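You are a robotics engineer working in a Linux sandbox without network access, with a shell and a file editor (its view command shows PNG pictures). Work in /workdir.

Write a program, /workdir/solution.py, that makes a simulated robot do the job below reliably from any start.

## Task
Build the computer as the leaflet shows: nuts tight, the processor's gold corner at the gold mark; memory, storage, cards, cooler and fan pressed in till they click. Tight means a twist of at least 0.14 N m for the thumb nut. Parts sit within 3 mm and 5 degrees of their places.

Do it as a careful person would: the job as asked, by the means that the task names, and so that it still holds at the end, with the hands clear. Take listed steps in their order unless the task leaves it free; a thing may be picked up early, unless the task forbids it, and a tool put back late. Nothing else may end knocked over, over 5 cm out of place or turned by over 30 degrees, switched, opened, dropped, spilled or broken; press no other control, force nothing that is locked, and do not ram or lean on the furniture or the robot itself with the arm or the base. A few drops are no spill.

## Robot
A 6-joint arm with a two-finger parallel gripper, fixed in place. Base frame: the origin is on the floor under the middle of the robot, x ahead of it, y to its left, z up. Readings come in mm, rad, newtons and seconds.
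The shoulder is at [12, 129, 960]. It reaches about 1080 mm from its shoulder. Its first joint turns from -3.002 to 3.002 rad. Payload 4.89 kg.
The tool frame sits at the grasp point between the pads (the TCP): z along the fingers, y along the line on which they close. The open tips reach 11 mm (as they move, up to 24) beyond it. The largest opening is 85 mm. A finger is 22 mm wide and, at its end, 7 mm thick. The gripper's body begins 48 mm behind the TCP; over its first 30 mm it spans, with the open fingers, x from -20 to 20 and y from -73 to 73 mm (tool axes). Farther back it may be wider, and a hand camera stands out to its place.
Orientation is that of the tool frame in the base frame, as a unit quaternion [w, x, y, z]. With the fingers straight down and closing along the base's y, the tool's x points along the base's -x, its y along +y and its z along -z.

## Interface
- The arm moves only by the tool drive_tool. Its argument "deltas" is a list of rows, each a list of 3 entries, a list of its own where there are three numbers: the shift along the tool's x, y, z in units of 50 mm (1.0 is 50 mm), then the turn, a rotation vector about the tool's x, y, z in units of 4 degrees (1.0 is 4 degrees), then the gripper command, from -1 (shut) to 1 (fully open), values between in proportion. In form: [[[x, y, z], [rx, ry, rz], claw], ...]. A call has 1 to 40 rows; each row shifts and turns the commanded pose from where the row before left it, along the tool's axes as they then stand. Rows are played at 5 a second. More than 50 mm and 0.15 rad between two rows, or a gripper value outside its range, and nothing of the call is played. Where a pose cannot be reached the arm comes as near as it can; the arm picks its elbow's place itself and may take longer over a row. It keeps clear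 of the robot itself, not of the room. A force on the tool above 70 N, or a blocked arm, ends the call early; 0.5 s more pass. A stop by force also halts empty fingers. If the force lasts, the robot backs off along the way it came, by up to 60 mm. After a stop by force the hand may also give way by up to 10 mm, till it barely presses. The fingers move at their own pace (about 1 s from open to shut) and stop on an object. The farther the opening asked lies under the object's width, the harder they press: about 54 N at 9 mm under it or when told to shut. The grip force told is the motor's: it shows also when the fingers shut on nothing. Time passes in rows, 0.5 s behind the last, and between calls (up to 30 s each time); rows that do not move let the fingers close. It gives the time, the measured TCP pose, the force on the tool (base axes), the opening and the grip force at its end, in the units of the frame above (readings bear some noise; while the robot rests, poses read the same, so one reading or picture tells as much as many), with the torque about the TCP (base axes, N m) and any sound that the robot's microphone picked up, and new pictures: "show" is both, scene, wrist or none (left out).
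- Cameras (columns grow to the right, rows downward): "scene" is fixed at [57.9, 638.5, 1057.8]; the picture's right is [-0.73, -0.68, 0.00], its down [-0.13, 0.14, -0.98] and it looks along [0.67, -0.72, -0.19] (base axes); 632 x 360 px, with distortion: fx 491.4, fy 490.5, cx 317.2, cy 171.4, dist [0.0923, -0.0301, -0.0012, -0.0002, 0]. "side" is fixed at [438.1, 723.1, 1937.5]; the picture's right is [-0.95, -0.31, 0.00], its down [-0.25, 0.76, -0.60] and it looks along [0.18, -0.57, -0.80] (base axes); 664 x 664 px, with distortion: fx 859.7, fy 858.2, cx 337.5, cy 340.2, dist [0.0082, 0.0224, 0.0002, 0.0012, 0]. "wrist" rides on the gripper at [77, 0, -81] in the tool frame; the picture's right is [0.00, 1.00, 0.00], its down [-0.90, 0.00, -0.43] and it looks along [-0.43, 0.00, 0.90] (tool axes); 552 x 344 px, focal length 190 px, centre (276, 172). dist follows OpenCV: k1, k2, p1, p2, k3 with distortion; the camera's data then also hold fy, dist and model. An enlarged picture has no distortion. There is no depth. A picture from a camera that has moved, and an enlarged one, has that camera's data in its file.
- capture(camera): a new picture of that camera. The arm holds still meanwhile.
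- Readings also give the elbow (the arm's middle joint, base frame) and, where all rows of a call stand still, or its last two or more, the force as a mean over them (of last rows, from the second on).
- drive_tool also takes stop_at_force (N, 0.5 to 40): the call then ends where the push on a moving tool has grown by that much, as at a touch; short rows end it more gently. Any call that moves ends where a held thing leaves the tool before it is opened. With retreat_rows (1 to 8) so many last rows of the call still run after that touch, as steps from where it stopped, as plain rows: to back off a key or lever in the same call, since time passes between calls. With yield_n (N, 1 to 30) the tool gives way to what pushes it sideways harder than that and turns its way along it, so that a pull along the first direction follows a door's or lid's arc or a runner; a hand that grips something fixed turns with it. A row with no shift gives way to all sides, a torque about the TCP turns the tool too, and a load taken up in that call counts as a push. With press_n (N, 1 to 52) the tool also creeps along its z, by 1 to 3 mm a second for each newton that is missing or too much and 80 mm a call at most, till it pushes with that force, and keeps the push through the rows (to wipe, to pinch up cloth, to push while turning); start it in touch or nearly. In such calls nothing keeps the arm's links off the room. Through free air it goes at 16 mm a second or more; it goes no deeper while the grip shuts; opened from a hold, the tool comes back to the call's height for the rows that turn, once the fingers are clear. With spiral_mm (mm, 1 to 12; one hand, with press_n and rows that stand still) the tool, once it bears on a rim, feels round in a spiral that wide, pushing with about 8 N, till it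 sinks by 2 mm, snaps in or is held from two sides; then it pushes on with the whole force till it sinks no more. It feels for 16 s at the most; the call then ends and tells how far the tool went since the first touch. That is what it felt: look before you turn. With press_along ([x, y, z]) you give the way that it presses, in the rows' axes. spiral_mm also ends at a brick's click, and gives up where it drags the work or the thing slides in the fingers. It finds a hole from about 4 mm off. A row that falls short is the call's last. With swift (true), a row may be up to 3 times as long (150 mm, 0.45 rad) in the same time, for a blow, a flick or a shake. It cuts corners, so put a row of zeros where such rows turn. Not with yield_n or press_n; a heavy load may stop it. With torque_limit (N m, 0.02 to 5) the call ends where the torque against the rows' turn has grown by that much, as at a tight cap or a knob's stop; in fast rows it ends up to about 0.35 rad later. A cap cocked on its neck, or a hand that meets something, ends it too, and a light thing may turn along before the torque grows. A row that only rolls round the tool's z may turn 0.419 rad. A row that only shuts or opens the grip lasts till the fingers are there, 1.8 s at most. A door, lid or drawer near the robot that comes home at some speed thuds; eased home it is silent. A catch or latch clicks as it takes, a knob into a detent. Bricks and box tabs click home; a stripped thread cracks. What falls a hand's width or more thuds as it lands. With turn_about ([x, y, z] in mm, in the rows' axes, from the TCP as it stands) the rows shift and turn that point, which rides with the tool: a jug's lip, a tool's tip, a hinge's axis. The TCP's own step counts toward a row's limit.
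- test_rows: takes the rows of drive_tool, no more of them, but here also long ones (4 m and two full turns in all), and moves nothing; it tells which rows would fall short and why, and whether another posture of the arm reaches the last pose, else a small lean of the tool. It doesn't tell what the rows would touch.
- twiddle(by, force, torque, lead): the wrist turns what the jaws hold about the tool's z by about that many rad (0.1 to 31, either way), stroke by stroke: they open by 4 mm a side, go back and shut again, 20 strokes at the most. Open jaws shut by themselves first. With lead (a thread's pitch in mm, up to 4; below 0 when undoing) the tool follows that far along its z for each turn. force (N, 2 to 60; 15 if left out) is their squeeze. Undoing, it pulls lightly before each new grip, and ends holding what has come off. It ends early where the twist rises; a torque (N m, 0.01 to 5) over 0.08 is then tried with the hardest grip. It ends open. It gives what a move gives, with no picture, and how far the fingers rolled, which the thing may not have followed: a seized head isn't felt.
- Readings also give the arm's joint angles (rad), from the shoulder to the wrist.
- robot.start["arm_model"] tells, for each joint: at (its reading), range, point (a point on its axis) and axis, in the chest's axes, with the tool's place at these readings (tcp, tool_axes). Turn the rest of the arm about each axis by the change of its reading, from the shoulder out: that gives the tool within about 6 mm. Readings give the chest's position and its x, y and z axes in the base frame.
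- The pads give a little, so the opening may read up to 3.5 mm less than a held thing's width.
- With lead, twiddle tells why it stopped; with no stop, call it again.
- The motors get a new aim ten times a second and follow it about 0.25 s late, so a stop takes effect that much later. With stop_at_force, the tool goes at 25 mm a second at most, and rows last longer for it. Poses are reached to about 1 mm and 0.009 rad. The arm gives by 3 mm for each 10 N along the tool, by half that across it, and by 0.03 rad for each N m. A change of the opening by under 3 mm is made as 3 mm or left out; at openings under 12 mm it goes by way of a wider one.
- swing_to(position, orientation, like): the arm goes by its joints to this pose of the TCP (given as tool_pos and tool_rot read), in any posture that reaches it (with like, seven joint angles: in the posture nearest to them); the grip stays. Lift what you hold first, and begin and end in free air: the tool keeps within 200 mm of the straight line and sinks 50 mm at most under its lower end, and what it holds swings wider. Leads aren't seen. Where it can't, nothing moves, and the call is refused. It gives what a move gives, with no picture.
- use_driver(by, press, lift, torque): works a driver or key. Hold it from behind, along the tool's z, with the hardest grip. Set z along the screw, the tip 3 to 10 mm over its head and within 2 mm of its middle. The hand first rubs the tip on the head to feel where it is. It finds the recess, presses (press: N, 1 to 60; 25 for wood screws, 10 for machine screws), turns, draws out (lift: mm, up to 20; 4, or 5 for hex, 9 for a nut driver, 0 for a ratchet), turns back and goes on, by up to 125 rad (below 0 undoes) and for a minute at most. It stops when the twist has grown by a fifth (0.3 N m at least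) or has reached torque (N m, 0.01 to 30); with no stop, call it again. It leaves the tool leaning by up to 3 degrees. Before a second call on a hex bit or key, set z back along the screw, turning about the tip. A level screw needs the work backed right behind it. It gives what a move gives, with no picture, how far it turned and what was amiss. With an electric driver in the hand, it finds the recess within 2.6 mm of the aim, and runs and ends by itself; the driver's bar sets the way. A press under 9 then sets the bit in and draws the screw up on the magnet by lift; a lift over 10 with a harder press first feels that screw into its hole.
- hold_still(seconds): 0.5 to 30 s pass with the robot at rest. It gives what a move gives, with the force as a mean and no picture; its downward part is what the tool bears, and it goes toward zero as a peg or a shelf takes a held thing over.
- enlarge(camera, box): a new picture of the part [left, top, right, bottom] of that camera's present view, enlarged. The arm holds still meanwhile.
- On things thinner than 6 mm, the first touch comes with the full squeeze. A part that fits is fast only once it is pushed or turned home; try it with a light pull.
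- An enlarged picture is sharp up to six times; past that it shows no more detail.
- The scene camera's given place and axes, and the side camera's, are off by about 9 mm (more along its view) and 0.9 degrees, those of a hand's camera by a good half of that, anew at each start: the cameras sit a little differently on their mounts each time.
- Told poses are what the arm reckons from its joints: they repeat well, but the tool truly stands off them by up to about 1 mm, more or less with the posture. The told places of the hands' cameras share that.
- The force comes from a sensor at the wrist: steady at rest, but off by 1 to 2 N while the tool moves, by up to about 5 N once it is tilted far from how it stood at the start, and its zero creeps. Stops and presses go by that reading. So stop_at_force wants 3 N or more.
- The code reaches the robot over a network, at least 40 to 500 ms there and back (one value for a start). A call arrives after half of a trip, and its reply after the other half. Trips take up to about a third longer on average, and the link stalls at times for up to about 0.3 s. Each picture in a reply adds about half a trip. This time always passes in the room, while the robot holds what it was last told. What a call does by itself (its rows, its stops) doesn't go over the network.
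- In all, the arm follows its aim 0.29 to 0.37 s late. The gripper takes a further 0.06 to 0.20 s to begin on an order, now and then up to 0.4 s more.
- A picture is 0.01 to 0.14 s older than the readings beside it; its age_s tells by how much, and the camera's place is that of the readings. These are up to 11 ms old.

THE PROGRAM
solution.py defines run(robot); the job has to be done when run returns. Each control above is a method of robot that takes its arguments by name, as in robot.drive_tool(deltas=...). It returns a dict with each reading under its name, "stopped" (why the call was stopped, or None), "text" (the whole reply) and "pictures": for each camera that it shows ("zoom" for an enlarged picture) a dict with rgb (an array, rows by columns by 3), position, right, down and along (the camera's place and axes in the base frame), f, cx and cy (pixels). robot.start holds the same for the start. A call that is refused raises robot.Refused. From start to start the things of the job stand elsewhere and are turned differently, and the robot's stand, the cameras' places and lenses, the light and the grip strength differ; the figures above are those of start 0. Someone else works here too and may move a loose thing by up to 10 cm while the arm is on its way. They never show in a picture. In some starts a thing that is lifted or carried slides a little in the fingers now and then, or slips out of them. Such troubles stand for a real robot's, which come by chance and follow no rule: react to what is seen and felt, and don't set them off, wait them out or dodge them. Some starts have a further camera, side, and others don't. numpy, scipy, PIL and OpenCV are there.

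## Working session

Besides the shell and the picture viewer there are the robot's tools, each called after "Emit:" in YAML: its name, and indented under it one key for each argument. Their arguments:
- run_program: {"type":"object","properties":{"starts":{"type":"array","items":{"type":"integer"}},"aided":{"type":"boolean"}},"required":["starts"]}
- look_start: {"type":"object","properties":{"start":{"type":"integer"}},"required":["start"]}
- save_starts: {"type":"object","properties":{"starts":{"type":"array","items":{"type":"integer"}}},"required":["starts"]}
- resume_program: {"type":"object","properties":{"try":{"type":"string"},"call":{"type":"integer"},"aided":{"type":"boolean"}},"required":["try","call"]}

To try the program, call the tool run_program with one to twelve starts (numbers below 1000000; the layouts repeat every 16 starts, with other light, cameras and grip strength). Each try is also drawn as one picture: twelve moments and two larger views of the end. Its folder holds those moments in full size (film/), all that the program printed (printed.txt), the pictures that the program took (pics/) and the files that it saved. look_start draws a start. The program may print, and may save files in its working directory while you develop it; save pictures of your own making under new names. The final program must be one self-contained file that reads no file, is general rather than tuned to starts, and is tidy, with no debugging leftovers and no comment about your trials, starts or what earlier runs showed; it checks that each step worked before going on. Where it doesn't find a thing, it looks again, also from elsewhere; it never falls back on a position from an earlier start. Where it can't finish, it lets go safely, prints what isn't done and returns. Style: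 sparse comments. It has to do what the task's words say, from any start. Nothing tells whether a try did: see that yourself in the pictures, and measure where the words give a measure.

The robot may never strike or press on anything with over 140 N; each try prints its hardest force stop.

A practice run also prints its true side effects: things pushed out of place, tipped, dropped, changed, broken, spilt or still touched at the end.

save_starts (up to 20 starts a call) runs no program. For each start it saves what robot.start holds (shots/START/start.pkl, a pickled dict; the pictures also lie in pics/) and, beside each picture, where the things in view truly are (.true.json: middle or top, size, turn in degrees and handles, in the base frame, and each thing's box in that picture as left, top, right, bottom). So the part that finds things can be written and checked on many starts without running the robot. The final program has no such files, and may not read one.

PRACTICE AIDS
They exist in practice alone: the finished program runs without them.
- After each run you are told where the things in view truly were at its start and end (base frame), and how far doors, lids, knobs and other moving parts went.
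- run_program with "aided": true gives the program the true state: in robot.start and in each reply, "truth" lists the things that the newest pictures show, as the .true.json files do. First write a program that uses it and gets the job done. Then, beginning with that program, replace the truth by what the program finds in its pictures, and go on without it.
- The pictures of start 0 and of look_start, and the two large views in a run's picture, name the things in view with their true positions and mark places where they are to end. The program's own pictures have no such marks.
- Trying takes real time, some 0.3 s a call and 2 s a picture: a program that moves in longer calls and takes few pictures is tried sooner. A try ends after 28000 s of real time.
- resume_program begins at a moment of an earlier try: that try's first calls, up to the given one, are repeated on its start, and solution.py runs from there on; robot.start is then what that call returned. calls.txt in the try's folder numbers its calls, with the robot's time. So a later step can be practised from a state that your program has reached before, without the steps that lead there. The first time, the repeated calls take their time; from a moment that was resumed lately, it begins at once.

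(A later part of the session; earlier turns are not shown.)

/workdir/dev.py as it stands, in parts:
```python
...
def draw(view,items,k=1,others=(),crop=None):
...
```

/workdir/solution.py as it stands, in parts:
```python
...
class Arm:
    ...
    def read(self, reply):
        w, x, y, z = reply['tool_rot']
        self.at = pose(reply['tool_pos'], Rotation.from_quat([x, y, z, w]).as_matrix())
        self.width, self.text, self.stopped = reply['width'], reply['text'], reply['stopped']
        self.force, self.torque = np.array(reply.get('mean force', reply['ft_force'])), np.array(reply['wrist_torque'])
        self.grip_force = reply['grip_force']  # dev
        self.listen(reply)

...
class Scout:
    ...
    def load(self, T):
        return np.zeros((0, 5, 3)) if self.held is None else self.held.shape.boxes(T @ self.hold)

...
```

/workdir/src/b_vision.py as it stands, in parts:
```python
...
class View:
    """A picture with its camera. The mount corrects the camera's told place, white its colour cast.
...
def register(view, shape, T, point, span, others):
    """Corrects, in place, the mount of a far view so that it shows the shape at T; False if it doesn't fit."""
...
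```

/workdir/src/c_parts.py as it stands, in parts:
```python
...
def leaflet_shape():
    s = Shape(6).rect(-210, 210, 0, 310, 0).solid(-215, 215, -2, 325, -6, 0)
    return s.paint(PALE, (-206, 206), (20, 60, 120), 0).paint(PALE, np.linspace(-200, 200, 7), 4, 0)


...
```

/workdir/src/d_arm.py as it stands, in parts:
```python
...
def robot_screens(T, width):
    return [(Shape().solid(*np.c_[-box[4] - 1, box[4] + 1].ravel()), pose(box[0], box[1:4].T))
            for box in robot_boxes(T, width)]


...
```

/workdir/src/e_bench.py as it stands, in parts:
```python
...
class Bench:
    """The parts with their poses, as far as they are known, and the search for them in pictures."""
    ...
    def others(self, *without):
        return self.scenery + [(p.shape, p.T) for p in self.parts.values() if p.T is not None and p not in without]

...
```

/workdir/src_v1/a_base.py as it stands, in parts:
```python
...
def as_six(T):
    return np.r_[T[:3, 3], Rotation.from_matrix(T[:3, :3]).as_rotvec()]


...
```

```bash
cd /workdir; cat src/g_hands.py; 
```

```text
# ---------------------------------------------------------------- moving and looking

EMPTY_WAYS = ((125, 0), (165, 0), (165, 70), (220, 40), (220, 140), (300, 220))
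LADEN_WAYS = ((25, 0), (45, 0), (65, 0), (90, 0)) + EMPTY_WAYS


class Scout:
    """Moves the hand about the bench and keeps track of what stands where."""

    def __init__(self, robot):
        self.arm, self.bench = Arm(robot), Bench()
        self.held, self.grasp, self.hold, self.scene_known = None, None, None, False

    def load(self, T):
        return np.zeros((0, 5, 3)) if self.held is None else self.held.shape.boxes(T @ self.hold)

    def body(self, T):
        return np.r_[robot_boxes(T, self.arm.opening if self.held is None else self.grasp.width), self.load(T)]

    def cruise(self, A, B):
        """The way across. A held part keeps to a straight line, and with it over the desk."""
        if self.held is None:
            return sweep(A, B, 44)

        def place(T):
            return np.r_[apply(T @ self.hold, self.held.shape.middle)[:2], lowest(self.body(T))]

        path, a, b = sweep(A, B, 24), place(A), place(B)
        return polyline(A, *[lifted(shift(*(a + (b - a) * k / len(path) - place(T))) @ T) for k, T in enumerate(path, 1)])

    def route(self, goal):
        """Up, across above what is in the way, and down to the goal."""
        start, obstacles, desk = self.arm.aim, self.bench.obstacles(self.held), self.bench.desk
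        if gap(start, goal)[0] < 45 and gap(start, goal)[1] < 0.1 and goal[2, 3] > start[2, 3]:
            return between(start, goal)
        ways, step, dwell = (EMPTY_WAYS, 44, 1) if self.held is None else (LADEN_WAYS, 24, 2)
        first, last = (clearance(self.body(T), obstacles) for T in (start, goal))
        best, most = None, -10
        chosen = None, None, -99  # dev
        for height, pull in ways:
            try:
                tops = [lifted(T, max(0, desk + height - lowest(self.body(T)))) for T in (start, goal)]
                ends = [lifted(T, 0, pull) for T in tops]
                across = [ends[0]] * dwell + self.cruise(*ends) + [ends[1]] * dwell
            except Failed:
                continue
            path = polyline(start, tops[0], ends[0], step=step) + across + polyline(ends[1], tops[1], goal, step=step)
            if self.held is None:
                worst = min(lowest(self.body(T)) for T in across) - desk - 105
            else:
                worst = min(clearance(self.load(T), obstacles) for T in across) - 14
            if worst - height / 100 > most and followable(path):
                wanted = [min(20, first + gap(T, start)[0] / 12, last + gap(T, goal)[0] / 12) - 3 for T in path]
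                worst = min(worst, *(clearance(self.body(T), obstacles) - room for T, room in zip(path, wanted)))
                if worst - height / 100 > most:
                    best, most = path, worst - height / 100
                    chosen = height, pull, round(worst, 1)  # dev
                if worst >= 0:
                    break
        say('route', *chosen)  # dev
        if best is None:
            raise Failed('found no free way')
        return best

    def travel(self, goal):
        self.arm.glide(self.route(goal))

    def vantage(self, T):
        """The pose, moved toward the middle of the bench as far as the arm needs to stand free."""
        obstacles, inward = self.bench.obstacles(), apply(self.bench.tray.T, (50, -120, 330)) - T[:3, 3]
        for share in np.linspace(0, 1, 11):
            free = lifted(shift(*inward * share) @ T)
            if clearance(self.body(free), obstacles) > 15:
                break
        return free

    def find_tray(self):
        bench, arm = self.bench, self.arm
        for way in np.radians((-10, -45, 25, -80, 60)):
            self.travel(turn(Z, way) @ shift(480, 0, 1150) @ hand(0, 25 * DEG))
            overview = arm.look()
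            fit = bench.find(bench.tray, [arm.look(2, (u, 135)) for u in (150, 276, 402)])
            if fit is not None and fit.quality() > 0.5:
                bench.tray.T = fit.T
                return overview
        raise Failed('found no tray')

    def round_tray(self):
        """Views of the tray from several sides, which give the camera's true place on the hand."""
        middle, views = apply(self.bench.tray.T, (50, -10, 0)), []
        for spin, lean in ((140, 20), (70, 20), (0, 0), (-90, 20)):
            rotation = turn(Z, bearing(middle)) @ turn(Y, -lean * DEG) @ hand(spin * DEG)
            self.travel(lifted(shift(*middle) @ rotation @ shift(z=-190)))
            views.append(self.arm.look(1.3, (276, 172)))
        return views

    def scan(self):
        """Pictures of the whole desk."""
        tray, views = self.bench.tray.T, []
        stations = [lifted(shift(*apply(tray, (x, -150, 320))) @ hand(yaw_of(tray) + 90 * DEG, 3 * DEG))
                    for x in (-350, -100, 150, 400)]
        if gap(self.arm.aim, stations[-1])[0] < gap(self.arm.aim, stations[0])[0]:
            stations.reverse()
        for station in stations:
            self.travel(station)
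            views += [self.arm.look(2.1, (276, v)) for v in (82, 180)]
        return views

    def place_scene_camera(self):
        """Finds the fixed camera's true place from its view of the tray."""
        tray, scene = self.bench.tray, self.arm.scene
        view = self.arm.watch(tray.shape.corners(tray.T), 50)
        scene.balance([view])
        self.scene_known = register(view, tray.shape, tray.T, tray.middle, 35, self.bench.others(tray))
        scene.mount = view.mount

    def survey(self):
        bench, arm = self.bench, self.arm
        overview = self.find_tray()
        bench.find_leaflet([overview])
        close, views = self.round_tray(), self.scan()
        arm.wrist.balance(views)
        fit = Fit(bench.tray.shape, bench.tray.T, close + views, (20, 20, 5, 0.002, 0.002, 0.05))
        calibrate(fit, arm.wrist.mount)
        say('tray', as_six(fit.T), 'support', fit.support, 'mount', as_six(arm.wrist.mount))  # dev
        if fit.support < 0.6:
            raise Failed('could not measure the tray')
        bench.tray.T = fit.T
        bench.find_leaflet([overview] + views)
        bench.find_rack(views)
        bench.find_loose(views)
        self.place_scene_camera()

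    def look_at(self, part, T, margin=10.0):
        return self.arm.look_at(part.shape.corners(T), margin)

    def circle(self, point, radius, distance=190.0, spins=(100, 0, -100)):
        """Pictures of what lies within radius of the point, from several sides."""
        self.arm.opening, views = FULL_OPEN, []
        for spin in spins:
            rotation = hand(bearing(point) + spin * DEG)
            self.travel(self.vantage(shift(*point) @ rotation @ shift(25, 0, -distance)))
            views.append(self.arm.look_at(np.array([point]), radius))
        return views

    def confirm(self, part, views, span):
        """Refits a part about where it is thought to be; False if it isn't there."""
        level = inv(pose(rotation=part.T[:3, :3]))
        turning = 0.05 if part.fold or part.last is not None else 1e-6
        leaning = (0.02, 0.02) if part.last is not None else (1e-6, 1e-6)
        fit = Fit(part.shape, part.T, views, (span, span, 1, *leaning, turning), self.bench.others(part), level)
        fit.search((span, span, 0, 0, 0, turning if part.fold else 0), span / 5).refine()
        say('confirm', part.name, as_six(inv(part.T @ level) @ fit.T @ level), 'sup %.2f q %.2f' % (fit.support, fit.quality()), fit.seen)  # dev
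        there = fit.quality() > 0.5 or (fit.support > 0.7 and fit.seen > min(100, 0.15 * len(part.shape.points)))
        if there:
            part.T = fit.T
        return there

    def follow(self, thing, riders, views):
        """Moves the riders along if the views show that the thing has been pushed."""
        others = self.bench.others(thing)
        still = Fit(thing.shape, thing.T, views, (1, 1, 1e-3, 1e-6, 1e-6, 0.004), others).refine()
        moved = Fit(thing.shape, thing.T, views, PLANAR, others).search((15, 15, 0, 0, 0, 0.06), 2).refine((1.5, 1, 0.5))
        best = moved if moved.evidence(still) > still.evidence(moved) + 0.2 else still
        distance = np.abs(thing.shape.corners(best.T) - thing.shape.corners(thing.T)).max()
        say('follow', thing.name, as_six(inv(thing.T) @ best.T), 'sup %.2f %.2f' % (still.support, moved.support), best.seen)  # dev
        if best.seen > 0.25 * len(thing.shape.points) and best.support > 0.55 and distance > 1.2:
            change = best.T @ inv(thing.T)
            for rider in riders:
                rider.T = change @ rider.T

    def review(self, views):
        """Checks the things that these views show, and looks in them for the loose parts that are gone."""
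        bench = self.bench
        built = [part for part in bench.parts.values() if part.fixed and part not in (bench.rack, bench.parts['pad'])]
        self.follow(bench.board if bench.board.fixed else bench.tray, built, views)
        if bench.rack.T is None:
            bench.find_rack(views)
        else:
            self.follow(bench.rack, [bench.rack] + [part for part in bench.loose() if part.racked], views)
        for part in bench.loose():
            if part.T is not None:
                shown = max(len(view.outline(part.shape, part.T, bench.others(part))[0]) for view in views)
                if shown > 0.3 * len(part.shape.points) and not self.confirm(part, views, 4):
                    part.forget()
        bench.find_loose(views)

    def look_around(self, point):
        self.review(self.circle(np.r_[point[:2], self.bench.desk], 170, 230, (0,)))

    def look_for(self, part, places=()):
        """Searches for a missing part, near where it was last and then all over the desk. It may be in one of the places."""
        bench = self.bench
        if part.last is not None:
            middle = np.r_[part.last[:2], bench.desk + 15]
            views = self.circle(middle, 80 + part.radius)
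            log('fallen', self, part, views)  # dev
            fit = bench.locate(part, views, bench.seeds(part, views, middle, 90), places)
            if fit is not None and self.examine(part, fit.T, places):
                return self.review(views)
        views = self.scan()
        self.review(views)
        if part.T is None:
            fit = bench.locate(part, views, bench.seeds(part, views, part.last, 220), places)
            if fit is not None:
                self.examine(part, fit.T, places)

    def examine(self, part, T, places=()):
        """Takes a close look at how a part lies that is roughly at T; False if it isn't there."""
        middle = apply(T, part.shape.middle)
        views = self.circle(middle, part.radius + 15, 150)
        log('fallen', self, part, views)  # dev
        fit = self.bench.locate(part, views, [(middle, 6)], [T, *places])
        if fit is not None:
            part.T, part.last = fit.T, middle
        return fit is not None


# ---------------------------------------------------------------- taking and putting down

class Handler(Scout):
    """Takes, carries and puts down parts."""

    def come_near(self, stance):
        """Brings the open hand in line with the grip, as far back from it as there is room for."""
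        self.arm.opening, obstacles = stance.opening, self.bench.obstacles()
        for back in (95, 70, 50, 40):
            ready = stance.tool() @ shift(z=-back)
            if followable([raised(ready, 10), ready]) and clearance(self.body(ready), obstacles) > 8:
                break
        self.travel(ready)

    def advance(self, tool):
        return self.arm.line(tool, step=5, rest=1, stop_at_force=5)

    def approach(self, part, stance):
        """Comes up to the grip with a look from afar and one from near by; False if the part has gone."""
        part.T = stance.T
        self.come_near(stance)
        for back, span in ((30, 5), (6 * stance.grip.feels, 2)):
            if not self.confirm(part, [self.look_at(part, part.T)], span):
                return False
            stance.T = part.T
            if not self.advance(stance.tool() @ shift(z=-back)):
                return False
        return not stance.grip.feels or self.touch_down(part, stance)

    def touch_down(self, part, stance):
        """Rests the fingertips on what lies under the part, which tells its true height."""
        arm, tool = self.arm, stance.tool()
        sink = TIP_ROOM + 0.3 - tool[2, 2] * (tip_reach(stance.grip.width) - tip_reach(stance.opening))
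        touched = not arm.line(raised(tool, 1), raised(tool, -sink - 3), step=2, rest=1, stop_at_force=3)
        early = arm.at[2, 3] - tool[2, 3] + sink
        say('touch_down', touched, round(early, 1))  # dev
        if touched and abs(early) < 2.5:
            part.T = stance.T = raised(part.T, early)
        return early < 2.5

    def close_on(self, part, stance):
        """Shuts the jaws on the part; False if they don't find it there."""
        arm, grip = self.arm, stance.grip
        arm.grip(0)
        if arm.width < 1 or abs(arm.width - grip.width) > 4 + 25 * stance.angle:
            arm.grip(stance.opening)
            return False
        self.held, self.grasp, self.hold = part, grip, inv(arm.at) @ stance.tool() @ inv(grip.T)
        self.hold[1, 3] = inv(grip.T)[1, 3]
        arm.settled, arm.least_width = 0, max(0.7, 0.6 * grip.width - 3)
        return True

    def take(self, part, stance):
        """Grips the part and lifts it free; False if it wasn't as expected."""
        arm = self.arm
        if not (self.approach(part, stance) and self.close_on(part, stance)):
            self.retreat()
            self.look_around(part.middle)
            return False
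        obstacles = self.bench.obstacles(part)
        heights = [h for h in (20, 30, 45) if clearance(self.load(raised(arm.at, h)), obstacles) > 2]
        height = RACK_LIFT if part.racked else min(heights, default=20)
        part.racked = False
        if not arm.line(lifted(arm.aim, height), step=10, rest=2):
            raise Failed('it could not be lifted')
        return True

    def retreat(self):
        self.arm.move(lifted(self.arm.aim @ shift(z=-40)))

    def let_go(self, gape):
        arm = self.arm
        self.held.T = arm.at @ self.hold
        self.held, arm.settled, arm.least_width = None, 0, 0
        arm.grip(self.grasp.width + gape)

    def note_loss(self):
        part, self.held, self.arm.least_width = self.held, None, 0
        part.T = self.arm.at @ self.hold
        part.forget()

    def refit_held(self, views):
        """Measures how the part sits in the jaws: as before, unless it has clearly slid."""
        part, frame = self.held, self.grasp.T @ self.grasp.pads
        others = [(shape, inv(views[0].tool) @ T) for shape, T in self.bench.others(part)]
        views = [view.from_tool() for view in views]
        fit = Fit(part.shape, self.hold, views, (0.5, 0.7, 0.4, 0.01, 0.008, 0.01), others, frame).refine()
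        slid = Fit(part.shape, self.hold, views, (5, 0.7, 5, 0.01, 0.1, 0.01), others, frame)
        slid.T = fit.T
        slid.search((9, 0, 10, 0, 0.2, 0), 1.3).refine((1.5, 1, 0.5, 0.3))
        gain = slid.evidence(fit) - fit.evidence(slid)
        say('held', part.name, *[(as_six(inv(inv(self.grasp.T) @ frame) @ f.T @ frame) * (1, 1, 1, 1e3, 1e3, 1e3)).round(1) for f in (fit, slid)], 'sup %.2f %.2f gain %.2f' % (fit.support, slid.support, gain), [len(h) for h in fit.hits], 'SLID' * int(gain > 0.25))  # dev
        log('held', self, views)  # dev
        self.hold = slid.T if gain > 0.25 else fit.T
        part.T = self.arm.at @ self.hold
        log('truth', self)  # dev

    def bringing(self, goal, rise=0.0):
        """The tool's pose that holds the part that far above the goal, as straight as the arm's reach allows."""
        for share in np.linspace(0, 1, 5):
            tool = goal @ inv(pose(self.hold[:3, 3], blend(self.hold, inv(self.grasp.T), share)[:3, :3]))
            if followable([raised(tool, rise + 3), tool]):
                break
        return raised(tool, rise)

    def set_down(self, goal):
        """Lowers the held part till it stands, and lets it go."""
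        arm, part = self.arm, self.held
        self.travel(lifted(self.bringing(goal, 22)))
        self.refit_held([self.look_at(part, arm.at @ self.hold)])
        arm.move(lifted(self.bringing(goal, 18)))
        arm.line(self.bringing(goal, -12), step=4, rest=1, stop_at_force=4)
        self.let_go(self.grasp.gape)
        part.T = flat(*part.T[:2, 3], goal[2, 3], yaw_of(part.T @ inv(goal))) @ pose(rotation=goal[:3, :3])
        self.retreat()

    def put_away(self):
        """Puts the held part down in the nearest place that its grip allows, or else on what lies below."""
        arm, part = self.arm, self.held
        part.T, obstacles = arm.at @ self.hold, self.bench.obstacles(part)
        for _, _, T in self.bench.stops(part):
            stance = Place(part, T, obstacles).stance(self.grasp)
            if stance.cost < np.inf:
                return self.set_down(stance.T)
        arm.line(raised(arm.aim, self.bench.desk - lowest(self.body(arm.aim))), step=5, rest=1, stop_at_force=4)
        self.let_go(self.grasp.gape)
        part.forget()
        self.retreat()

    def clear_way(self, part, goal, cost):
        """Moves a loose neighbour aside if that makes the part much easier to take; False if there is none."""
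        bench = self.bench
        for other in bench.loose():
            if other is part or other.T is None or other.racked or np.linalg.norm(other.middle - part.middle) > 190:
                continue
            if plan(part, goal, bench.obstacles(part, other), lambda: bench.stops(part))[0] < cost - STOP_COST:
                obstacles, leg = bench.obstacles(other), (np.inf, None, None)
                here = Place(other, other.T, obstacles)
                for extra, _, T in bench.stops(other, part.middle):
                    if extra < leg[0]:
                        place = Place(other, T, obstacles, onward=extra)
                        leg = min(leg, best_leg(here, place, leg[0], here), key=lambda leg: leg[0])
                if leg[1] is not None:
                    if self.take(other, leg[1]):
                        self.set_down(leg[2].T)
                    return True
        return False

    def fetch(self, part, T, rise, choices):
        """Takes the part, by way of stops if need be; returns which of its like poses at T to aim for."""
        bench = self.bench
        for _ in range(8):
            for missing in bench.loose():
                if missing.T is None:
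                    self.look_for(missing, [T] * (missing is part))
            if part.T is None:
                raise Failed('it was not found')
            goal = Place(part, T, bench.obstacles(part), rise, choices)
            cost, start, end, direct = plan(part, goal, goal.obstacles, lambda: bench.stops(part))
            if cost > GOOD_ENOUGH + STOP_COST and self.clear_way(part, goal, cost):
                continue
            if start is None:
                raise Failed('found no way to grip it')
            if self.take(part, start):
                checkpoint(self, 'taken ' + part.name)  # dev
                if direct:
                    return end.T
                self.set_down(end.T)
        raise Failed('it could not be gripped')
```

```bash
cd /workdir; cat src/h_job.py src/z_dev.py; 
```

```text
# ---------------------------------------------------------------- the job

PRESSES = (20, 35, 52, 52)
NUT_TORQUE, NUT_RUN, NUT_TRAVEL, TURNING_HEIGHT = 0.22, 39.0, 65.0, 5.5


class Thread:
    """A nut on its stud. Its axis is learnt from where the shut jaws find it."""

    def __init__(self, point, grip, first, last):
        self.point, self.grip, self.first, self.last = point + TURNING_HEIGHT * Z, grip, first, last
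        self.weight, self.misses, self.twists, self.turned = 0.3 * np.eye(2), [1.0] * 3, [0.0] * 6, 0.0

    def yaw(self, tool):
        return self.first + 0.25 - (self.first + 0.25 - yaw_of(tool @ inv(self.grip.T))) % (2 * np.pi)

    def tool(self, yaw):
        return flat(*self.point, yaw) @ self.grip.T

    def arc(self, tool, end):
        yaw, step = self.yaw(tool), 0.4 if self.grip.T[2, 2] < -0.999 else 0.13
        path = [self.tool(a) for a in np.linspace(yaw, end, 2 + int(abs(end - yaw) / step))]
        return path[1:] if gap(tool, path[0])[0] < 0.3 and step < 0.2 else between(tool, path[0]) + path[1:]

    def note(self, tool):
        across = unit(tool[:2, 1])
        miss = (apply(tool @ inv(self.grip.T), self.grip.point) - self.point)[:2] @ across
        self.weight = 0.7 * self.weight + 0.09 * np.eye(2) + np.outer(across, across)
        self.point[:2] += np.linalg.solve(self.weight, across * miss)
        self.misses.append(abs(miss))

    def twist(self, arm, idle):
        """The torque with which the nut resists being tightened."""
        return (arm.torque - idle[1] + cross(arm.at[:3, 3] - self.point, arm.force - idle[0]) / 1000)[2]

    @property
    def tight(self):
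        return np.mean(self.twists[-2:]) >= NUT_TORQUE or np.mean(self.twists[-6:]) >= 0.8 * NUT_TORQUE


class Builder(Handler):
    """Puts the parts in their seats. Due is the number of catches that should hold."""

    def __init__(self, robot):
        super().__init__(robot)
        self.seats, self.done, self.due = make_seats(), [], 0

    def goal(self, seat):
        return self.bench.parts[seat.base].T @ seat.T

    def height(self, goal):
        """How far the held part is above its goal."""
        return (self.arm.at @ self.hold)[2, 3] - goal[2, 3]

    def sight(self, seat, part, goal, T):
        """Views of a part at T and of its seat at the goal, and the goal as they show it."""
        arm, base = self.arm, self.bench.parts[seat.base]
        others, frame = self.bench.others(base, part) + [(part.shape, T)], inv(base.T) @ shift(*goal[:3, 3])
        frame[:3, :3] = np.eye(3)
        points = np.r_[part.shape.corners(goal), part.shape.corners(T)]
        views = [arm.look_at(points, 22)]
        fit = Fit(base.shape, base.T, views[:1], (1, 1, 0.7, 0.002, 0.002, 0.004), others, frame)
        if base is not self.bench.tray:
            fit.search((1.5, 1.5, 0, 0, 0, 0), 0.75)
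        fit.refine()
        say('base', base.name, (as_six(inv(base.T @ frame) @ fit.T @ frame) * (1, 1, 1, 1e3, 1e3, 1e3)).round(1), 'sup %.2f' % fit.support, fit.seen)  # dev
        if self.scene_known:
            far = arm.watch(points, 30)
            views += [far] * register(far, base.shape, fit.T, goal[:3, 3], 2, others)
        return views, fit.T @ seat.T @ inv(self.goal(seat)) @ goal

    def line_up(self, seat, goal):
        """Brings the held part just above its guides, and returns the goal as seen from there."""
        arm, part = self.arm, self.held
        aside, rise, seen = shift(*seat.aside * self.goal(seat)[:3, 0]), seat.depth + 16, goal
        self.travel(lifted(aside @ self.bringing(goal, rise)))
        for _ in range(3):
            before = aside @ self.bringing(seen, rise)
            views, seen = self.sight(seat, part, goal, arm.at @ self.hold)
            self.refit_held(views)
            distance, angle = gap(before, aside @ self.bringing(seen, rise))
            if distance < 2.5 and angle < 0.025:
                break
            arm.move(lifted(aside @ self.bringing(seen, rise)))
        if seat.aside:
            self.advance(aside @ self.bringing(seen, seat.depth + 5))
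        arm.move(self.bringing(seen, seat.depth + 4), step=6)
        return seen

    def sink(self, goal, force, idle):
        """Presses the held part down with that force till it goes no deeper."""
        for _ in range(8):
            before = self.height(goal)
            self.arm.press(force, idle)
            if before - self.height(goal) < 1.5 and self.arm.force[2] - idle[2] > 0.6 * force:
                break

    def slide(self, goal, way, idle):
        """Slides the part to and fro on a rim, lightly pressed down, till it drops."""
        arm, moved, level = self.arm, 0, None
        for end in (3, -3, 0):
            while moved != end:
                sense = np.sign(end - moved)
                arm.push(idle[2] + 7, 2, 0.8 * sense * way)
                moved, level = moved + sense, level or self.height(goal)
                if self.height(goal) < level - 1.2:
                    return
                if end and (idle - arm.force) @ way * sense > 8:
                    break

    def feel_in(self, seat, goal, idle, doubt):
        """Gets a part that has touched down into its guides; False if it stays on their rim."""
        arm = self.arm
        if seat.slot:
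            self.sink(goal, 14, idle)
            for way in (goal[:3, 0], goal[:3, 1], goal[:3, 0]):
                if self.height(goal) > seat.inside and arm.caught <= self.due:
                    say('SLIDE at %.1f' % self.height(goal))  # dev
                    arm.press(7, idle)
                    self.slide(goal, way, idle)
                    self.sink(goal, 14, idle)
        elif doubt or self.height(goal) > seat.inside:
            arm.push(idle[2] + 11, 8, spiral_mm=3)
        return self.height(goal) < seat.inside

    def regrip(self, goal, idle):
        """Changes to a grip nearer the part's middle, which presses straighter, while it stands in its guides."""
        arm, part, old = self.arm, self.held, self.grasp
        T, obstacles = arm.at @ self.hold, self.bench.obstacles(part)
        slid = np.linalg.norm((apply(arm.at, old.pads[:3, 3]) - apply(T, old.point))[:2])
        for grip in usable(part):
            if grip.cost > old.cost + slid / 12 - 1.1:
                return
            if grip.seats and grip.T[:3, 1] @ old.T[:3, 1] > 0.99:
                stance = Stance(grip, pose(T[:3, 3], goal[:3, :3]))
                if strain(stance.tool(), grip.width, grip.width + 5, 5, obstacles) < np.inf:
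                    say('REGRIP', old.label, grip.label)  # dev
                    arm.ease(idle)
                    self.let_go(4)
                    arm.move(stance.tool(), step=12)
                    idle[:] = arm.force
                    if not self.close_on(part, stance):
                        part.forget()
                        raise Failed('it was lost in a change of grip')
                    return

    def press_home(self, idle, caught):
        """Presses harder and harder till more catches than that hold."""
        for force in PRESSES:
            if self.arm.caught <= caught:
                self.arm.press(force, idle)
        self.arm.ease(idle)

    def insert(self, seat, goal):
        """Lowers the held part into its guides, feeling for them if it meets their rim, and presses it home."""
        arm = self.arm
        for attempt in range(4):
            seen = self.line_up(seat, goal)
            idle = arm.force.copy()
            arm.line(self.bringing(seen, -4), step=4, rest=1, stop_at_force=5)
            say('TOUCH', seat.name, 'height %.1f' % self.height(seen))  # dev
            inside = self.feel_in(seat, seen, idle, seat.depth < 3 and (attempt > 0 or not seat.clicks))
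            if seat.clicks and inside and arm.caught <= self.due:
                self.regrip(seen, idle)
                self.press_home(idle, self.due)
            arm.ease(idle)
            say('RESULT', seat.name, 'caught', arm.caught - self.due, 'height %.1f' % self.height(seen))  # dev
            if arm.caught > self.due if seat.clicks else inside:
                return seen
            arm.move(raised(arm.aim, seat.depth + 6 - self.height(seen)), step=8)
        raise Failed('it would not go in')

    def reach_for(self, stance):
        """Brings the open jaws round a part that is in its seat."""
        self.come_near(stance)
        if not self.advance(stance.tool()):
            raise Failed('something is in the way')

    def secure(self):
        """Presses the clicked parts home again, the latest first, as long as one has been heard to come loose."""
        arm = self.arm
        for seat in reversed(self.done):
            if seat.clicks and arm.caught < self.due:
                part = self.bench.parts[seat.name]
                place = Place(part, raised(part.T, 1), self.bench.obstacles(part), 5, self.seating(part))
                stance = min(map(place.stance, place.choices), key=lambda stance: stance.cost + stance.grip.cost)
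                if stance.cost < np.inf:
                    self.reach_for(stance)
                    idle, T = arm.force.copy(), part.T
                    if self.close_on(part, stance):
                        self.press_home(idle, arm.caught)
                        self.let_go(5)
                    part.T = T
                    self.retreat()
        if arm.caught < self.due:
            raise Failed('a catch has come loose')

    def seating(self, part):
        return [grip for grip in usable(part) if grip.seats]

    def stroke(self, part, goal):
        """The grip that can turn the nut farthest about its stud, and the yaws where that turn begins and ends."""
        obstacles, best = self.bench.obstacles(part), (0.5, None, 0, 0)
        for grip in self.seating(part):
            first, last_roll = None, 0
            for yaw in bearing(goal[:3, 3]) + np.arange(3.2, -3.3, -0.2):
                tool = raised(flat(*goal[:3, 3], yaw), TURNING_HEIGHT) @ grip.T
                if strain(tool, grip.width, grip.opening(), 20, obstacles) > 4:
                    first = None
                    continue
                roll = posture(tool)[0][5]
                first, last_roll = yaw if first is None or abs(roll - last_roll) > 1 else first, roll
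                if first - yaw > best[0]:
                    best = first - yaw, grip, first, yaw
            if best[0] > 2.5:
                break
        say('STROKE', round(best[0], 1), best[1] and best[1].label)  # dev
        if best[1] is None:
            raise Failed('there is no room to turn it')
        return best[1:]

    def run_down(self, thread, idle):
        """One long stroke with a light grip; True if the nut begins to resist."""
        arm = self.arm
        guard = {} if thread.grip.T[2, 2] < -0.999 else {'stop_at_force': 8}
        for _ in range(6):
            yaw = thread.yaw(arm.aim)
            end = max(thread.last, yaw - (1.6 if max(thread.misses[-3:]) > 0.5 else 7))
            whole = arm.play(thread.arc(arm.aim, end), torque_limit=0.25, **guard)
            thread.note(arm.at)
            thread.turned += yaw - thread.yaw(arm.at)
            twist = thread.twist(arm, idle)
            say('twist %.2f turned %.1f miss %.1f' % (twist, thread.turned, thread.misses[-1]))  # dev
            if (whole and end == thread.last) or (not whole and twist > 0.09):
                break
        return twist > 0.09 or thread.turned > NUT_RUN

    def snug_up(self, thread, idle):
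        """Short turns with the hardest grip; False if the nut turns out to be still free."""
        arm = self.arm
        for k, yaw in enumerate(np.arange(thread.first - 0.12, max(thread.last, thread.first - 2), -0.12)):
            arm.play([thread.tool(yaw)])
            thread.turned += 0.12
            thread.twists.append(thread.twist(arm, idle))
            say('snug %.2f' % thread.twists[-1])  # dev
            if thread.tight or (k > 0 and max(thread.twists[-2:]) < 0.08):
                break
        return max(thread.twists[-2:]) >= 0.08

    def tighten(self, part, thread):
        """Screws the nut down, stroke by stroke, till it is tight."""
        arm, grip, snug, doubts = self.arm, thread.grip, False, 2
        if np.linalg.norm(apply(arm.at, grip.pads[:3, 3]) - thread.point) > 25:
            self.reach_for(Stance(grip, flat(*thread.point, thread.first)))
        for stroke in range(100):
            arm.opening = grip.opening()
            arm.glide([arm.aim] + thread.arc(arm.aim, thread.first))
            idle = arm.force, arm.torque
            arm.grip(0 if snug else grip.width - 3)
            if arm.width < grip.width - 2.5:
                part.fixed = False
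                part.forget()
                raise Failed('it is not on its stud')
            thread.note(arm.at)
            thread.point[2] -= 1.0 * (stroke == 0)
            snug = self.snug_up(thread, idle) if snug else self.run_down(thread, idle)
            thread.point[2] += 1.0 * (stroke == 0)
            if thread.tight and thread.turned < 0.75 * NUT_RUN and doubts:
                thread.point[2] += 1.5
                thread.twists, snug, doubts = [0.0] * 6, False, doubts - 1
            if thread.tight or thread.turned > NUT_TRAVEL:
                break
        say('NUT turned %.1f' % thread.turned, np.round(thread.twists[-4:], 2), (thread.point - part.T[:3, 3]).round(1))  # dev
        arm.grip(grip.opening())
        if not thread.tight:
            raise Failed('it would not get tight')

    def inspect(self, seat, part):
        """Looks at the part in its seat. If it is seen to lie otherwise, it counts as loose again."""
        goal = part.T
        views, seen = self.sight(seat, part, goal, goal)
        level = inv(pose(rotation=seen[:3, :3]))
        fit = Fit(part.shape, seen, views, (1, 1, 3, 0.03, 0.03, 0.02), self.bench.others(part), level)
        fit.search((1, 1, 5, 0, 0, 0), 1).refine()
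        distance, angle = gap(seen, fit.T)
        say('INSPECT', part.name, (as_six(inv(seen @ level) @ fit.T @ level) * (1, 1, 1, 1e3, 1e3, 1e3)).round(1), 'sup %.2f q %.2f' % (fit.support, fit.quality()), [len(h) for h in fit.hits])  # dev
        if fit.support > 0.5 and distance < 2.2 and angle < 0.06:
            if part is self.bench.board:
                part.T = flat(*fit.T[:3, 3], yaw_of(fit.T))
        elif not seat.clicks and part.kind != 'nut' and self.examine(part, goal):
            off = min(np.max(np.divide(gap(goal @ S, part.T), (3, 0.08 if part.fold else 0.3))) for S in part.alike)
            say('EXAMINED', part.name, round(off, 2))  # dev
            if off > 1:
                part.fixed = False
                raise Failed('it is not in its seat')
            part.T = goal

    def choose(self, part, goal):
        """Makes the nearest of the like loose parts the one for this seat."""
        like = [other for other in self.bench.loose() if other.kind == part.kind and other.T is not None]
        if not part.fold and part in like:
            nearest = min(like, key=lambda other: gap(other.T, goal)[0])
            part.T, part.last, nearest.T, nearest.last = nearest.T, nearest.last, part.T, part.last

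    def install(self, seat):
        part, goal = self.bench.parts[seat.name], self.goal(seat)
        stroke = self.stroke(part, goal) if part.kind == 'nut' else None
        if not part.fixed:
            self.choose(part, goal)
            like = self.fetch(part, goal, seat.depth + 16, stroke[:1] if stroke else self.seating(part))
            like = self.goal(seat) @ inv(goal) @ (flat(*goal[:3, 3], stroke[1]) if stroke else like)
            seen = self.insert(seat, like)
            self.let_go(min(5, self.grasp.gape))
            found, part.T, part.fixed = part.T, like, True
            if stroke:
                part.T = pose(np.r_[found[:2, 3], seen[2, 3]])
        if stroke:
            thread = Thread(part.T[:3, 3], *stroke)
            self.tighten(part, thread)
            part.T = self.goal(seat)
        self.due = max(self.due, self.arm.caught)
        self.retreat()
        self.inspect(seat, part)
        if stroke and np.linalg.norm((thread.point - part.T[:3, 3])[:2]) > 2:
            self.look_around(self.bench.board.middle)

    def regroup(self, seat):
        """Gets the hand empty and free after a mishap, and looks at how things stand."""
        arm, part = self.arm, self.bench.parts[seat.name]
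        if seat.clicks and arm.caught > self.due:
            if self.held is not None:
                self.let_go(5)
            part.T, part.fixed = self.goal(seat), True
        if self.held is not None:
            self.put_away()
        else:
            if arm.width > max(1, arm.opening + 1):
                arm.grip(arm.width + 5)
            arm.move(lifted(arm.aim @ shift(z=-30), 20))
        if part.T is not None:
            self.look_around(self.goal(seat)[:3, 3])

    def complete(self, seat):
        """Does one step of the leaflet, and sets about it anew after a mishap."""
        for attempt in range(6):
            try:
                if attempt:
                    self.regroup(seat)
                if seat not in self.done:
                    self.install(seat)
                    self.done.append(seat)
                self.secure()
                checkpoint(self, 'done ' + seat.name)  # dev
                return
            except Failed as error:
                say('MISHAP', seat.name, repr(error))  # dev
                reason = error
                if isinstance(error, Lost):
                    self.note_loss()
                checkpoint(self, 'mishap ' + seat.name)  # dev
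        raise Failed(f'{seat.name}: {reason}')

    def withdraw(self):
        """Puts down what is held and takes the hand clear of the work."""
        try:
            if self.held is not None:
                self.put_away()
        except Failed:
            if self.held is not None:
                self.arm.least_width = 0
                self.arm.line(raised(self.arm.aim, -150), step=5, stop_at_force=4)
                self.let_go(6)
        self.arm.line(lifted(self.arm.aim @ shift(z=-30), 120))


def run(robot):
    builder = Builder(robot)
    try:
        builder.survey()
        for seat in builder.seats:
            builder.complete(seat)
    except Failed as error:
        print('Stopped:', error)
    left = [seat.name for seat in builder.seats if seat not in builder.done]
    print('Not done: ' + ', '.join(left) if left else 'All parts are in place.')
    try:
        builder.withdraw()
    except Failed as error:
        print('The hand could not be withdrawn:', error)


import pickle, time, base64, zlib
_TRUTH=[]; _L=open('log.txt','w'); _N=[0]; _T0=time.time(); _CALLS=[0]; LENSES={}
np.set_printoptions(precision=2,suppress=True,linewidth=200)
def say(*a):
    print(*a,file=_L); _L.flush()
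def world(b):
    a=b.arm
    return dict(calls=_CALLS[0],arm={k:getattr(a,k) for k in('aim','at','opening','settled','least_width','caught')},cams={c.name:dict(c.__dict__) for c in (a.wrist,a.scene)},
           parts={n:(p.T,p.fixed,p.last,p.racked) for n,p in b.bench.parts.items()},leaflet=b.bench.scenery[0][1] if b.bench.scenery else None,
           held=b.held and b.held.name,hold=b.hold,grasp=b.grasp and b.grasp.__dict__,scene_known=b.scene_known,due=b.due,done=[s.name for s in b.done])
def log(kind,*a):
    if kind=='play':
        arm,part,opt=a; e=arm.at[:3,3]-part[-1][:3,3]; r=part[-1][:3,:3]@as_six(inv(part[-1])@arm.at)[3:]
        extra=[l for l in arm.text.split('\n') if l.split(':')[0] not in('time','tool_pos','tool_rot','ft_force','mean force','wrist_torque','width','grip_force','joint angles','elbow','chest position','chest axes','stops so far',"joints allow a turn about the tool's z of")]
        opt={k:round(v,2) for k,v in opt.items() if k!='press_along'}
        say('  #%d %s n%d at %s e %s %s F %s M %s w %.1f g %.0f %s %s'%(_CALLS[0],arm.text.split('\n')[0][6:],len(part)-1,arm.at[:3,3].round(1),e.round(1),(r*1000).round().astype(int),arm.force.round(1),arm.torque,arm.width,arm.grip_force,opt or '',' | '.join(extra).replace("the force on the tool changed by as much as was asked; the commanded pose now lies on the row's line, as far along as the tool got",'touch')))
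    elif kind=='look':
        arm,v=a[:2]; v.n=_CALLS[0]
        if _TRUTH: pickle.dump(_TRUTH[0],open('t%03d.pkl'%v.n,'wb'))
        ok,buf=cv2.imencode('.png',v.rgb)
        pickle.dump(dict(png=buf,f=v.f,centre=v.centre,told=v.told,tool=v.tool,width=arm.width,mount=v.mount.copy(),white=v.white.copy(),far=len(a)>2),open('v%03d.pkl'%v.n,'wb'))
        say('  view',v.n,'f %.0f'%v.f,'far'*(len(a)>2))
    elif kind in('held','fallen'):
        b=a[0]; d=world(b); d['views']=[(v.n,v.mount.copy()) for v in a[-1]]; d['part']=b.held.name if kind=='held' else a[1].name
        pickle.dump(d,open('%s%03d.pkl'%(kind[0],_CALLS[0]),'wb'))
    elif kind=='truth':
        b=a[0]; part=b.held
        if not _TRUTH: return
        c=part.shape.corners(np.eye(4)); mid=(c.min(0)+c.max(0))/2; est=apply(part.T,mid)
        things=[t for t in _TRUTH[0] if 'centre' in t and t['name']=={'nut':'thumb nut'}.get(part.kind,part.kind)]
        if things:
            t=min(things,key=lambda t:np.linalg.norm(t['centre']-est)); R=b.arm.at[:3,:3]
            say('TRUE',part.name,'vs nominal',((t['centre']-apply(b.arm.at@inv(b.grasp.T),mid))@R).round(1),'vs hold',((t['centre']-est)@R).round(1),'tilt',t['tilt'])
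    else: say(kind,*a)
class Counting:
    def __init__(self,robot): self._r=robot
    def __getattr__(self,k):
        v=getattr(self._r,k)
        if k in('start','Refused'): return v
        def call(**kw):
            _CALLS[0]+=1
            r=v(**kw)
            if r.get('truth'): _TRUTH[:]=[r['truth']]
            return r
        return call
def checkpoint(b,name):
    pickle.dump(world(b),open('cp%03d.pkl'%_CALLS[0],'wb')); say('== checkpoint',_CALLS[0],name,'cpu %.0f'%time.process_time())
def unpack(blob):
    d=pickle.loads(zlib.decompress(base64.b64decode(blob)))
    for n,c in d['cams'].items():
        T=c['told']; LENSES[n]=dict(rgb=np.zeros((int(c['size'][1]),int(c['size'][0]),3)),f=c['f'],cx=c['centre'][0],cy=c['centre'][1],dist=c['distortion'],position=T[:3,3],right=T[:3,0],down=T[:3,1],along=T[:3,2])
    return d
def restore(b,d):
    _CALLS[0]=d['calls']
    for k,v in d['arm'].items(): setattr(b.arm,k,v)
    for c in (b.arm.wrist,b.arm.scene): c.__dict__.update(d['cams'][c.name])
    for n,v in d['parts'].items(): p=b.bench.parts[n]; p.T,p.fixed,p.last,p.racked=v
    if d['leaflet'] is not None: b.bench.scenery=[(leaflet_shape(),d['leaflet'])]
    b.scene_known,b.due,b.done=d['scene_known'],d['due'],[s for s in b.seats if s.name in d['done']]
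    if d['held']:
        b.held,b.hold=b.bench.parts[d['held']],d['hold']; b.grasp=min(GRIPS[b.held.kind],key=lambda g:np.abs(g.T-d['grasp']['T']).sum())
```

```bash
cd /workdir; cat dev.py; ls runs/021_start18 runs/020_start18 | head -60; cat tr.py
```

```text
import pickle, glob, sys, os, time, json
from PIL import Image, ImageDraw
from util import sheet
def log(*a): pass
def say(*a): pass
def checkpoint(*a): pass
LENSES={}
for f in sorted(glob.glob('/workdir/src/[a-y]_*.py')): exec(compile(open(f).read(),f,'exec'))
np.set_printoptions(precision=2,suppress=True,linewidth=160)
def draw(view,items,k=1,others=(),crop=None):
    im=cv2.resize(view.rgb,None,fx=k,fy=k,interpolation=cv2.INTER_CUBIC); allp=[]
    for i,(s,T) in enumerate(items):
        pts,_=view.outline(s,T,list(others)+[it for j,it in enumerate(items) if j!=i])
        uv=(view.project(apply(T,pts))+0.5)*k-0.5; allp.append(uv)
        for u in uv: cv2.circle(im,tuple(np.round(u*16).astype(int)),12,[(255,0,255),(0,255,255),(255,255,0)][i%3],-1,cv2.LINE_AA,4)
    if crop is not None and len(np.vstack(allp)):
        a=np.vstack(allp); lo=np.maximum(a.min(0)-crop,0).astype(int); hi=(a.max(0)+crop).astype(int); im=im[lo[1]:hi[1],lo[0]:hi[0]]
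    return im
def rectify(view,T,x0,x1,y0,y1,s,step=10):
    xs=x0+(np.arange(int((x1-x0)*s))+.5)/s; ys=y1-(np.arange(int((y1-y0)*s))+.5)/s
    Xg,Yg=np.meshgrid(xs,ys); uv=view.project(apply(T,np.stack([Xg,Yg,0*Xg],-1))).astype(np.float32)
    im=Image.fromarray(cv2.remap(view.rgb,uv,None,cv2.INTER_CUBIC)); d=ImageDraw.Draw(im)
    for x in range(int(np.ceil(x0/step))*step,int(x1)+1,step):
        d.text(((x-x0)*s-6,2),str(x),fill='red')
        for y in range(int(np.ceil(y0/step))*step,int(y1)+1,step): d.rectangle([(x-x0)*s-1,(y1-y)*s-1,(x-x0)*s,(y1-y)*s],fill='red')
    for y in range(int(np.ceil(y0/step))*step,int(y1)+1,step): d.text((2,(y1-y)*s-5),str(y),fill='red')
    return np.array(im)
def tri(obs):
    A=np.zeros((3,3));b=np.zeros(3)
    for v,uv in obs:
        c=v.camera; d=unit(c[:3,:3]@np.r_[(np.array(uv)-v.centre)/v.f,1]); M=np.eye(3)-np.outer(d,d); A+=M; b+=M@c[:3,3]
    return np.linalg.solve(A,b)
def fitdims(build,P,fits,fixed=(),widths=(1.5,1,.6,.4,.25,.2),prior=3.0):
    """build(P)->Shape; fits: list of Fit (each own pose). Optimises dims and poses."""
    P=dict(P); P0=dict(P); keys=[k for k in P if k not in fixed]
    for w in widths:
      for it in range(2):
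        s=build(P); D=[]
        for k in keys:
            for e in (1e-4,-1e-4):
                s2=build({**P,k:P[k]+e})
                if len(s2.points)==len(s.points): break
            D.append(((s2.points-s.points)/e,(s2.bulge-s.bulge)/e))
        n=len(keys); N=n+6*len(fits); H=np.zeros((N,N)); g=np.zeros(N)
        for j,f in enumerate(fits):
            f.shape=s
            for v in f.views:
                eye=apply(inv(f.T),v.camera[:3,3]); side=np.cross(s.tangents,unit(s.points-eye)); side/=np.maximum(np.linalg.norm(side,axis=1),1e-6)[:,None]
                allp=s.points+s.bulge[:,None]*side
                pts,tan=v.outline(s,f.T,f.others)
                if not len(pts): continue
                from scipy.spatial import cKDTree
                idx=cKDTree(np.c_[allp,s.tangents]).query(np.c_[pts,tan])[1]
                uv,nr,sc,off,st=v.edges_near(f.T,pts,tan,3*w+.5)
                miss=off*sc[:,None]; wt=st/(st+6)*np.exp(-.5*(miss/np.maximum(w,.7*sc)[:,None])**2); b=wt.argmax(1); r=np.arange(len(pts)); miss=miss[r,b]; wt=wt[r,b]/.25
                tc=inv(v.camera)@f.T; loc=apply(tc,pts); own=np.c_[nr,-(nr*loc[:,:2]).sum(1)/loc[:,2]]@tc[:3,:3]
                J=np.zeros((len(pts),N))
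                for i,(dp,db) in enumerate(D): J[:,i]=((dp[idx]+db[idx,None]*side[idx])*own).sum(1)
                J[:,n+6*j:n+6*j+6]=np.c_[own,np.cross(pts,own)]
                H+=J.T@(J*wt[:,None]); g+=J.T@(miss*wt)
            sl=slice(n+6*j,n+6*j+6); H[sl,sl]+=np.diag(f.slack**-2); g[sl]-=as_six(inv(f.start)@f.T)/f.slack**2
        H[:n,:n]+=np.eye(n)/prior**2; g[:n]-=np.array([P[k]-P0[k] for k in keys])/prior**2
        d=np.linalg.solve(H,g)
        for i,k in enumerate(keys): P[k]+=d[i]
        for j,f in enumerate(fits): f.T=f.T@nudge(d[n+6*j:n+6*j+6])
    sg=np.sqrt(np.diag(np.linalg.inv(H)))
    print(' '.join('%s=%.2f%s'%(k,P[k],'?' if sg[i]>.3 else '') for i,k in enumerate(keys)))
    for f in fits: f.shape=build(P)
    return P
def B(P,n): return [P[n+k] for k in('x0','x1','y0','y1')]
def mk(**kw):
    P={}
    for n,v in kw.items():
        if np.isscalar(v): P[n]=float(v)
        else:
            for k,x in zip(('x0','x1','y0','y1','z1','z0'),v): P[n+k]=float(x)
    return P
def last(): return sorted(glob.glob('/workdir/runs/*'))[-1]
def loadview(run,n,mount=None,white=None):
    d=pickle.load(open('%s/v%03d.pkl'%(run,n),'rb')); T=d['told']
    scr=robot_screens(d['tool'],d['width']) if d.get('far') else [(hand_shape(round(d['width'])),d['tool'])]
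    v=View(dict(rgb=cv2.imdecode(d['png'],1),f=d['f'],cx=d['centre'][0]+.5,cy=d['centre'][1]+.5,position=T[:3,3],right=T[:3,0],down=T[:3,1],along=T[:3,2]),d['tool'],scr,d['mount'] if mount is None else mount,d.get('white',np.ones(3)) if white is None else white); v.n=n
    return v
class Blank: pass
def loadworld(f):
    d=pickle.load(open(f,'rb')); run=os.path.dirname(f)
    b=Builder.__new__(Builder); b.bench=Bench(); b.arm=Arm.__new__(Arm); b.seats=make_seats(); b.held=b.grasp=b.hold=None
    for k,v in d['arm'].items(): setattr(b.arm,k,v)
    for n,v in d['parts'].items(): p=b.bench.parts[n]; p.T,p.fixed,p.last,p.racked=v
    if d['leaflet'] is not None: b.bench.scenery=[(leaflet_shape(),d['leaflet'])]
    b.scene_known,b.due,b.done=d['scene_known'],d['due'],[s for s in b.seats if s.name in d['done']]
    if d['held']: b.held,b.hold=b.bench.parts[d['held']],d['hold']; b.grasp=min(GRIPS[b.held.kind],key=lambda g:np.abs(g.T-d['grasp']['T']).sum())
    return b,[loadview(run,n,m) for n,m in d.get('views',[])],b.bench.parts.get(d.get('part'))
def truth(s):
    return json.load(open('/workdir/shots/%d/pics/000_side.true.json'%(s%16)))['things']
runs/020_start18:
calls.txt
cp025.pkl
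cp032.pkl
cp038.pkl
cp041.pkl
cp048.pkl
cp054.pkl
cp057.pkl
cp071.pkl
cp077.pkl
cp082.pkl
cp089.pkl
cp095.pkl
cp098.pkl
cp105.pkl
cp111.pkl
cp114.pkl
cp121.pkl
cp127.pkl
cp192.pkl
cp199.pkl
cp205.pkl
cp210.pkl
cp218.pkl
cp224.pkl
cp234.pkl
cp239.pkl
cp246.pkl
cp252.pkl
cp258.pkl
cp265.pkl
cp271.pkl
cp284.pkl
cp296.pkl
cp304.pkl
cp311.pkl
cp324.pkl
cp330.pkl
cp336.pkl
cp343.pkl
cp349.pkl
cp355.pkl
cp362.pkl
cp368.pkl
cp373.pkl
cp380.pkl
cp386.pkl
cp394.pkl
cp402.pkl
cp408.pkl
cp412.pkl
film
film.png
log.txt
pics
printed.txt
solution.py
t002.pkl
t003.pkl
import pickle,glob,sys,re
def seg(run,name):
    L=open(run+'/log.txt').read().split('\n'); out=[];on=False
    for l in L:
        if l.startswith('START'): on=l[6:]==name
        if on: out.append(l)
    return out
def show(run,name,thing=None,W=170,skip=True):
    last=None
    for l in seg(run,name):
        if l.startswith('  view'):
            n=int(l.split()[1])
            if thing:
                t=[x for x in pickle.load(open(run+'/t%03d.pkl'%n,'rb')) if x['name']==thing]
                print(' view',n,' '.join('%s y%d t%d z%s'%([int(c) for c in x['centre']],x['yaw'],x['tilt'],[int(c) for c in x['foot_top_z']]) for x in t))
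            else: print(' view',n)
            continue
        if 'cand' in l or l.startswith('route') or 'checkpoint' in l or l.startswith('base'): continue
        l=re.sub(' +',' ',l).replace('np.float64','').replace('array','').replace('[ ','[').replace('stop_at_force','saf').replace("'press_n': ",'P').replace("'spiral_mm': ",'S').replace('the tool went since the first touch','went')
        l=re.sub(r'(\.\d\d)\d+',r'\1',l); l=re.sub(r' M \[[^]]*\]','',l)
        print(l[:W])
if __name__=='__main__':
    a=sys.argv; run=glob.glob('runs/%s_start%s'%(a[1],a[2]))[0]
    show(run,a[3],a[4] if len(a)>4 and a[4] else None,int(a[5]) if len(a)>5 else 170)
```

```bash
cd /workdir; ls runs/021_start18 runs/021_start18/pics; python3 - <<'E'
from dev import *
import dev
dev.say=print
st=pickle.load(open('shots/2/start.pkl','rb'))
print(st['pictures']['scene'].keys())
for k in (0,1):
    p=pickle.load(open('runs/021_start18/scene%d.pkl'%k,'rb'))['zoom']
    print({a:(b if a!='rgb' else b.shape) for a,b in p.items()})
d=pickle.load(open('runs/020_start18/cp025.pkl','rb')); print(d.keys()); print(d['parts']['tray'])
print(open('runs/021_start18/solution.py').read()[-900:])
E
```

```text
runs/021_start18:
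calls.txt
film
film.png
log.txt
pics
printed.txt
scene0.pkl
scene1.pkl
solution.py

runs/021_start18/pics:
216_zoom.json
216_zoom.png
217_zoom.json
217_zoom.png
dict_keys(['position', 'right', 'down', 'along', 'f', 'cx', 'cy', 'fy', 'dist', 'model', 'age_s', 'rgb'])
{'position': array([ -15.2,  381.4, 1189.7]), 'right': array([-0.55, -0.83,  0.  ]), 'down': array([-0.27,  0.18, -0.95]), 'along': array([ 0.79, -0.52, -0.32]), 'f': 1251.1, 'cx': 296.6, 'cy': 154.5, 'age_s': 0.027, 'rgb': (357, 632, 3)}
{'position': array([ -15.2,  381.4, 1189.7]), 'right': array([-0.55, -0.83,  0.  ]), 'down': array([-0.27,  0.18, -0.95]), 'along': array([ 0.79, -0.52, -0.32]), 'f': 2958.7, 'cx': 165.9, 'cy': 127.4, 'age_s': 0.033, 'rgb': (357, 632, 3)}
dict_keys(['calls', 'arm', 'parts', 'leaflet', 'held', 'taken', 'hold', 'grasp'])
(array([[   0.  ,    1.  ,    0.  ,  872.75],
       [  -1.  ,    0.  ,    0.  , -155.15],
       [   0.  ,   -0.  ,    1.  ,  749.78],
       [   0.  ,    0.  ,    0.  ,    1.  ]]), True)
bs(wrap(yaws-yaw_of(arm.aim@inv(grip.T)))))
        arm.opening=grip.opening(); arm.settled=0
        arm.glide([arm.aim]+polyline(arm.aim,path[near])+path[:near][::-1]); arm.move(path[0])
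        say('stroke',k,opt)
        arm.grip(grip.width-3)
        if opt.get('about'):
            w=arm.aim[2,:3]*(yaws[1]-yaws[0])/(4*DEG); pt=apply(inv(arm.aim),axis[:3,3]+(0,0,10))
            arm.read(b.arm.robot.drive_tool(deltas=[[[0,0,0],w.tolist(),(grip.width-3)/42.5-1]]*19,turn_about=pt.tolist(),yield_n=3))
            log('play',arm,[arm.aim,path[-1]],opt); arm.aim=arm.at.copy()
        else:
            arm.play(path[1:],**opt)
            if opt: arm.aim=arm.at.copy()
        say('  nut in hand at',(arm.at@inv(grip.T))[:3,3])
    for k,box in enumerate(([200,110,450,252],[290,150,395,210])):
        pickle.dump(robot.enlarge(camera='scene',box=box)['pictures'],open('scene%d.pkl'%k,'wb'))
```

```bash
cd /workdir; python3 - <<'E'
from dev import *
import dev
dev.say=print
cps=sorted(glob.glob('runs/020_start18/cp*.pkl'))
d=pickle.load(open('runs/020_start18/cp205.pkl','rb'))
bench=Bench()
for n,v in d['parts'].items():
    if n in bench.parts: bench.parts[n].T,bench.parts[n].fixed=v[:2]
bench.scenery=[(leaflet_shape(),d['leaflet'])]
ims=[]
mount=np.eye(4)
for k in (0,1):
    p=pickle.load(open('runs/021_start18/scene%d.pkl'%k,'rb'))['zoom']
    at=d['arm']['at']
    v=View(p,at,robot_screens(at,25),mount.copy(),np.ones(3))
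    t=time.time()
    if k==0: print(register(v,bench.tray.shape,bench.tray.T,bench.tray.middle,35,bench.others(bench.tray)))
    else: print(register(v,bench.board.shape,bench.board.T,bench.board.middle,2,bench.others(bench.board)))
    print(time.time()-t, as_six(v.mount)*(1,1,1,1e3,1e3,1e3)); mount=v.mount
    ims.append(draw(v,[(bench.tray.shape,bench.tray.T),(bench.board.shape,bench.board.T)],1.5))
Image.fromarray(np.vstack(ims)).save('/tmp/a.png')
E
```

```text
Traceback (most recent call last):
  File "<stdin>", line 14, in <module>
KeyError: 'at'
```

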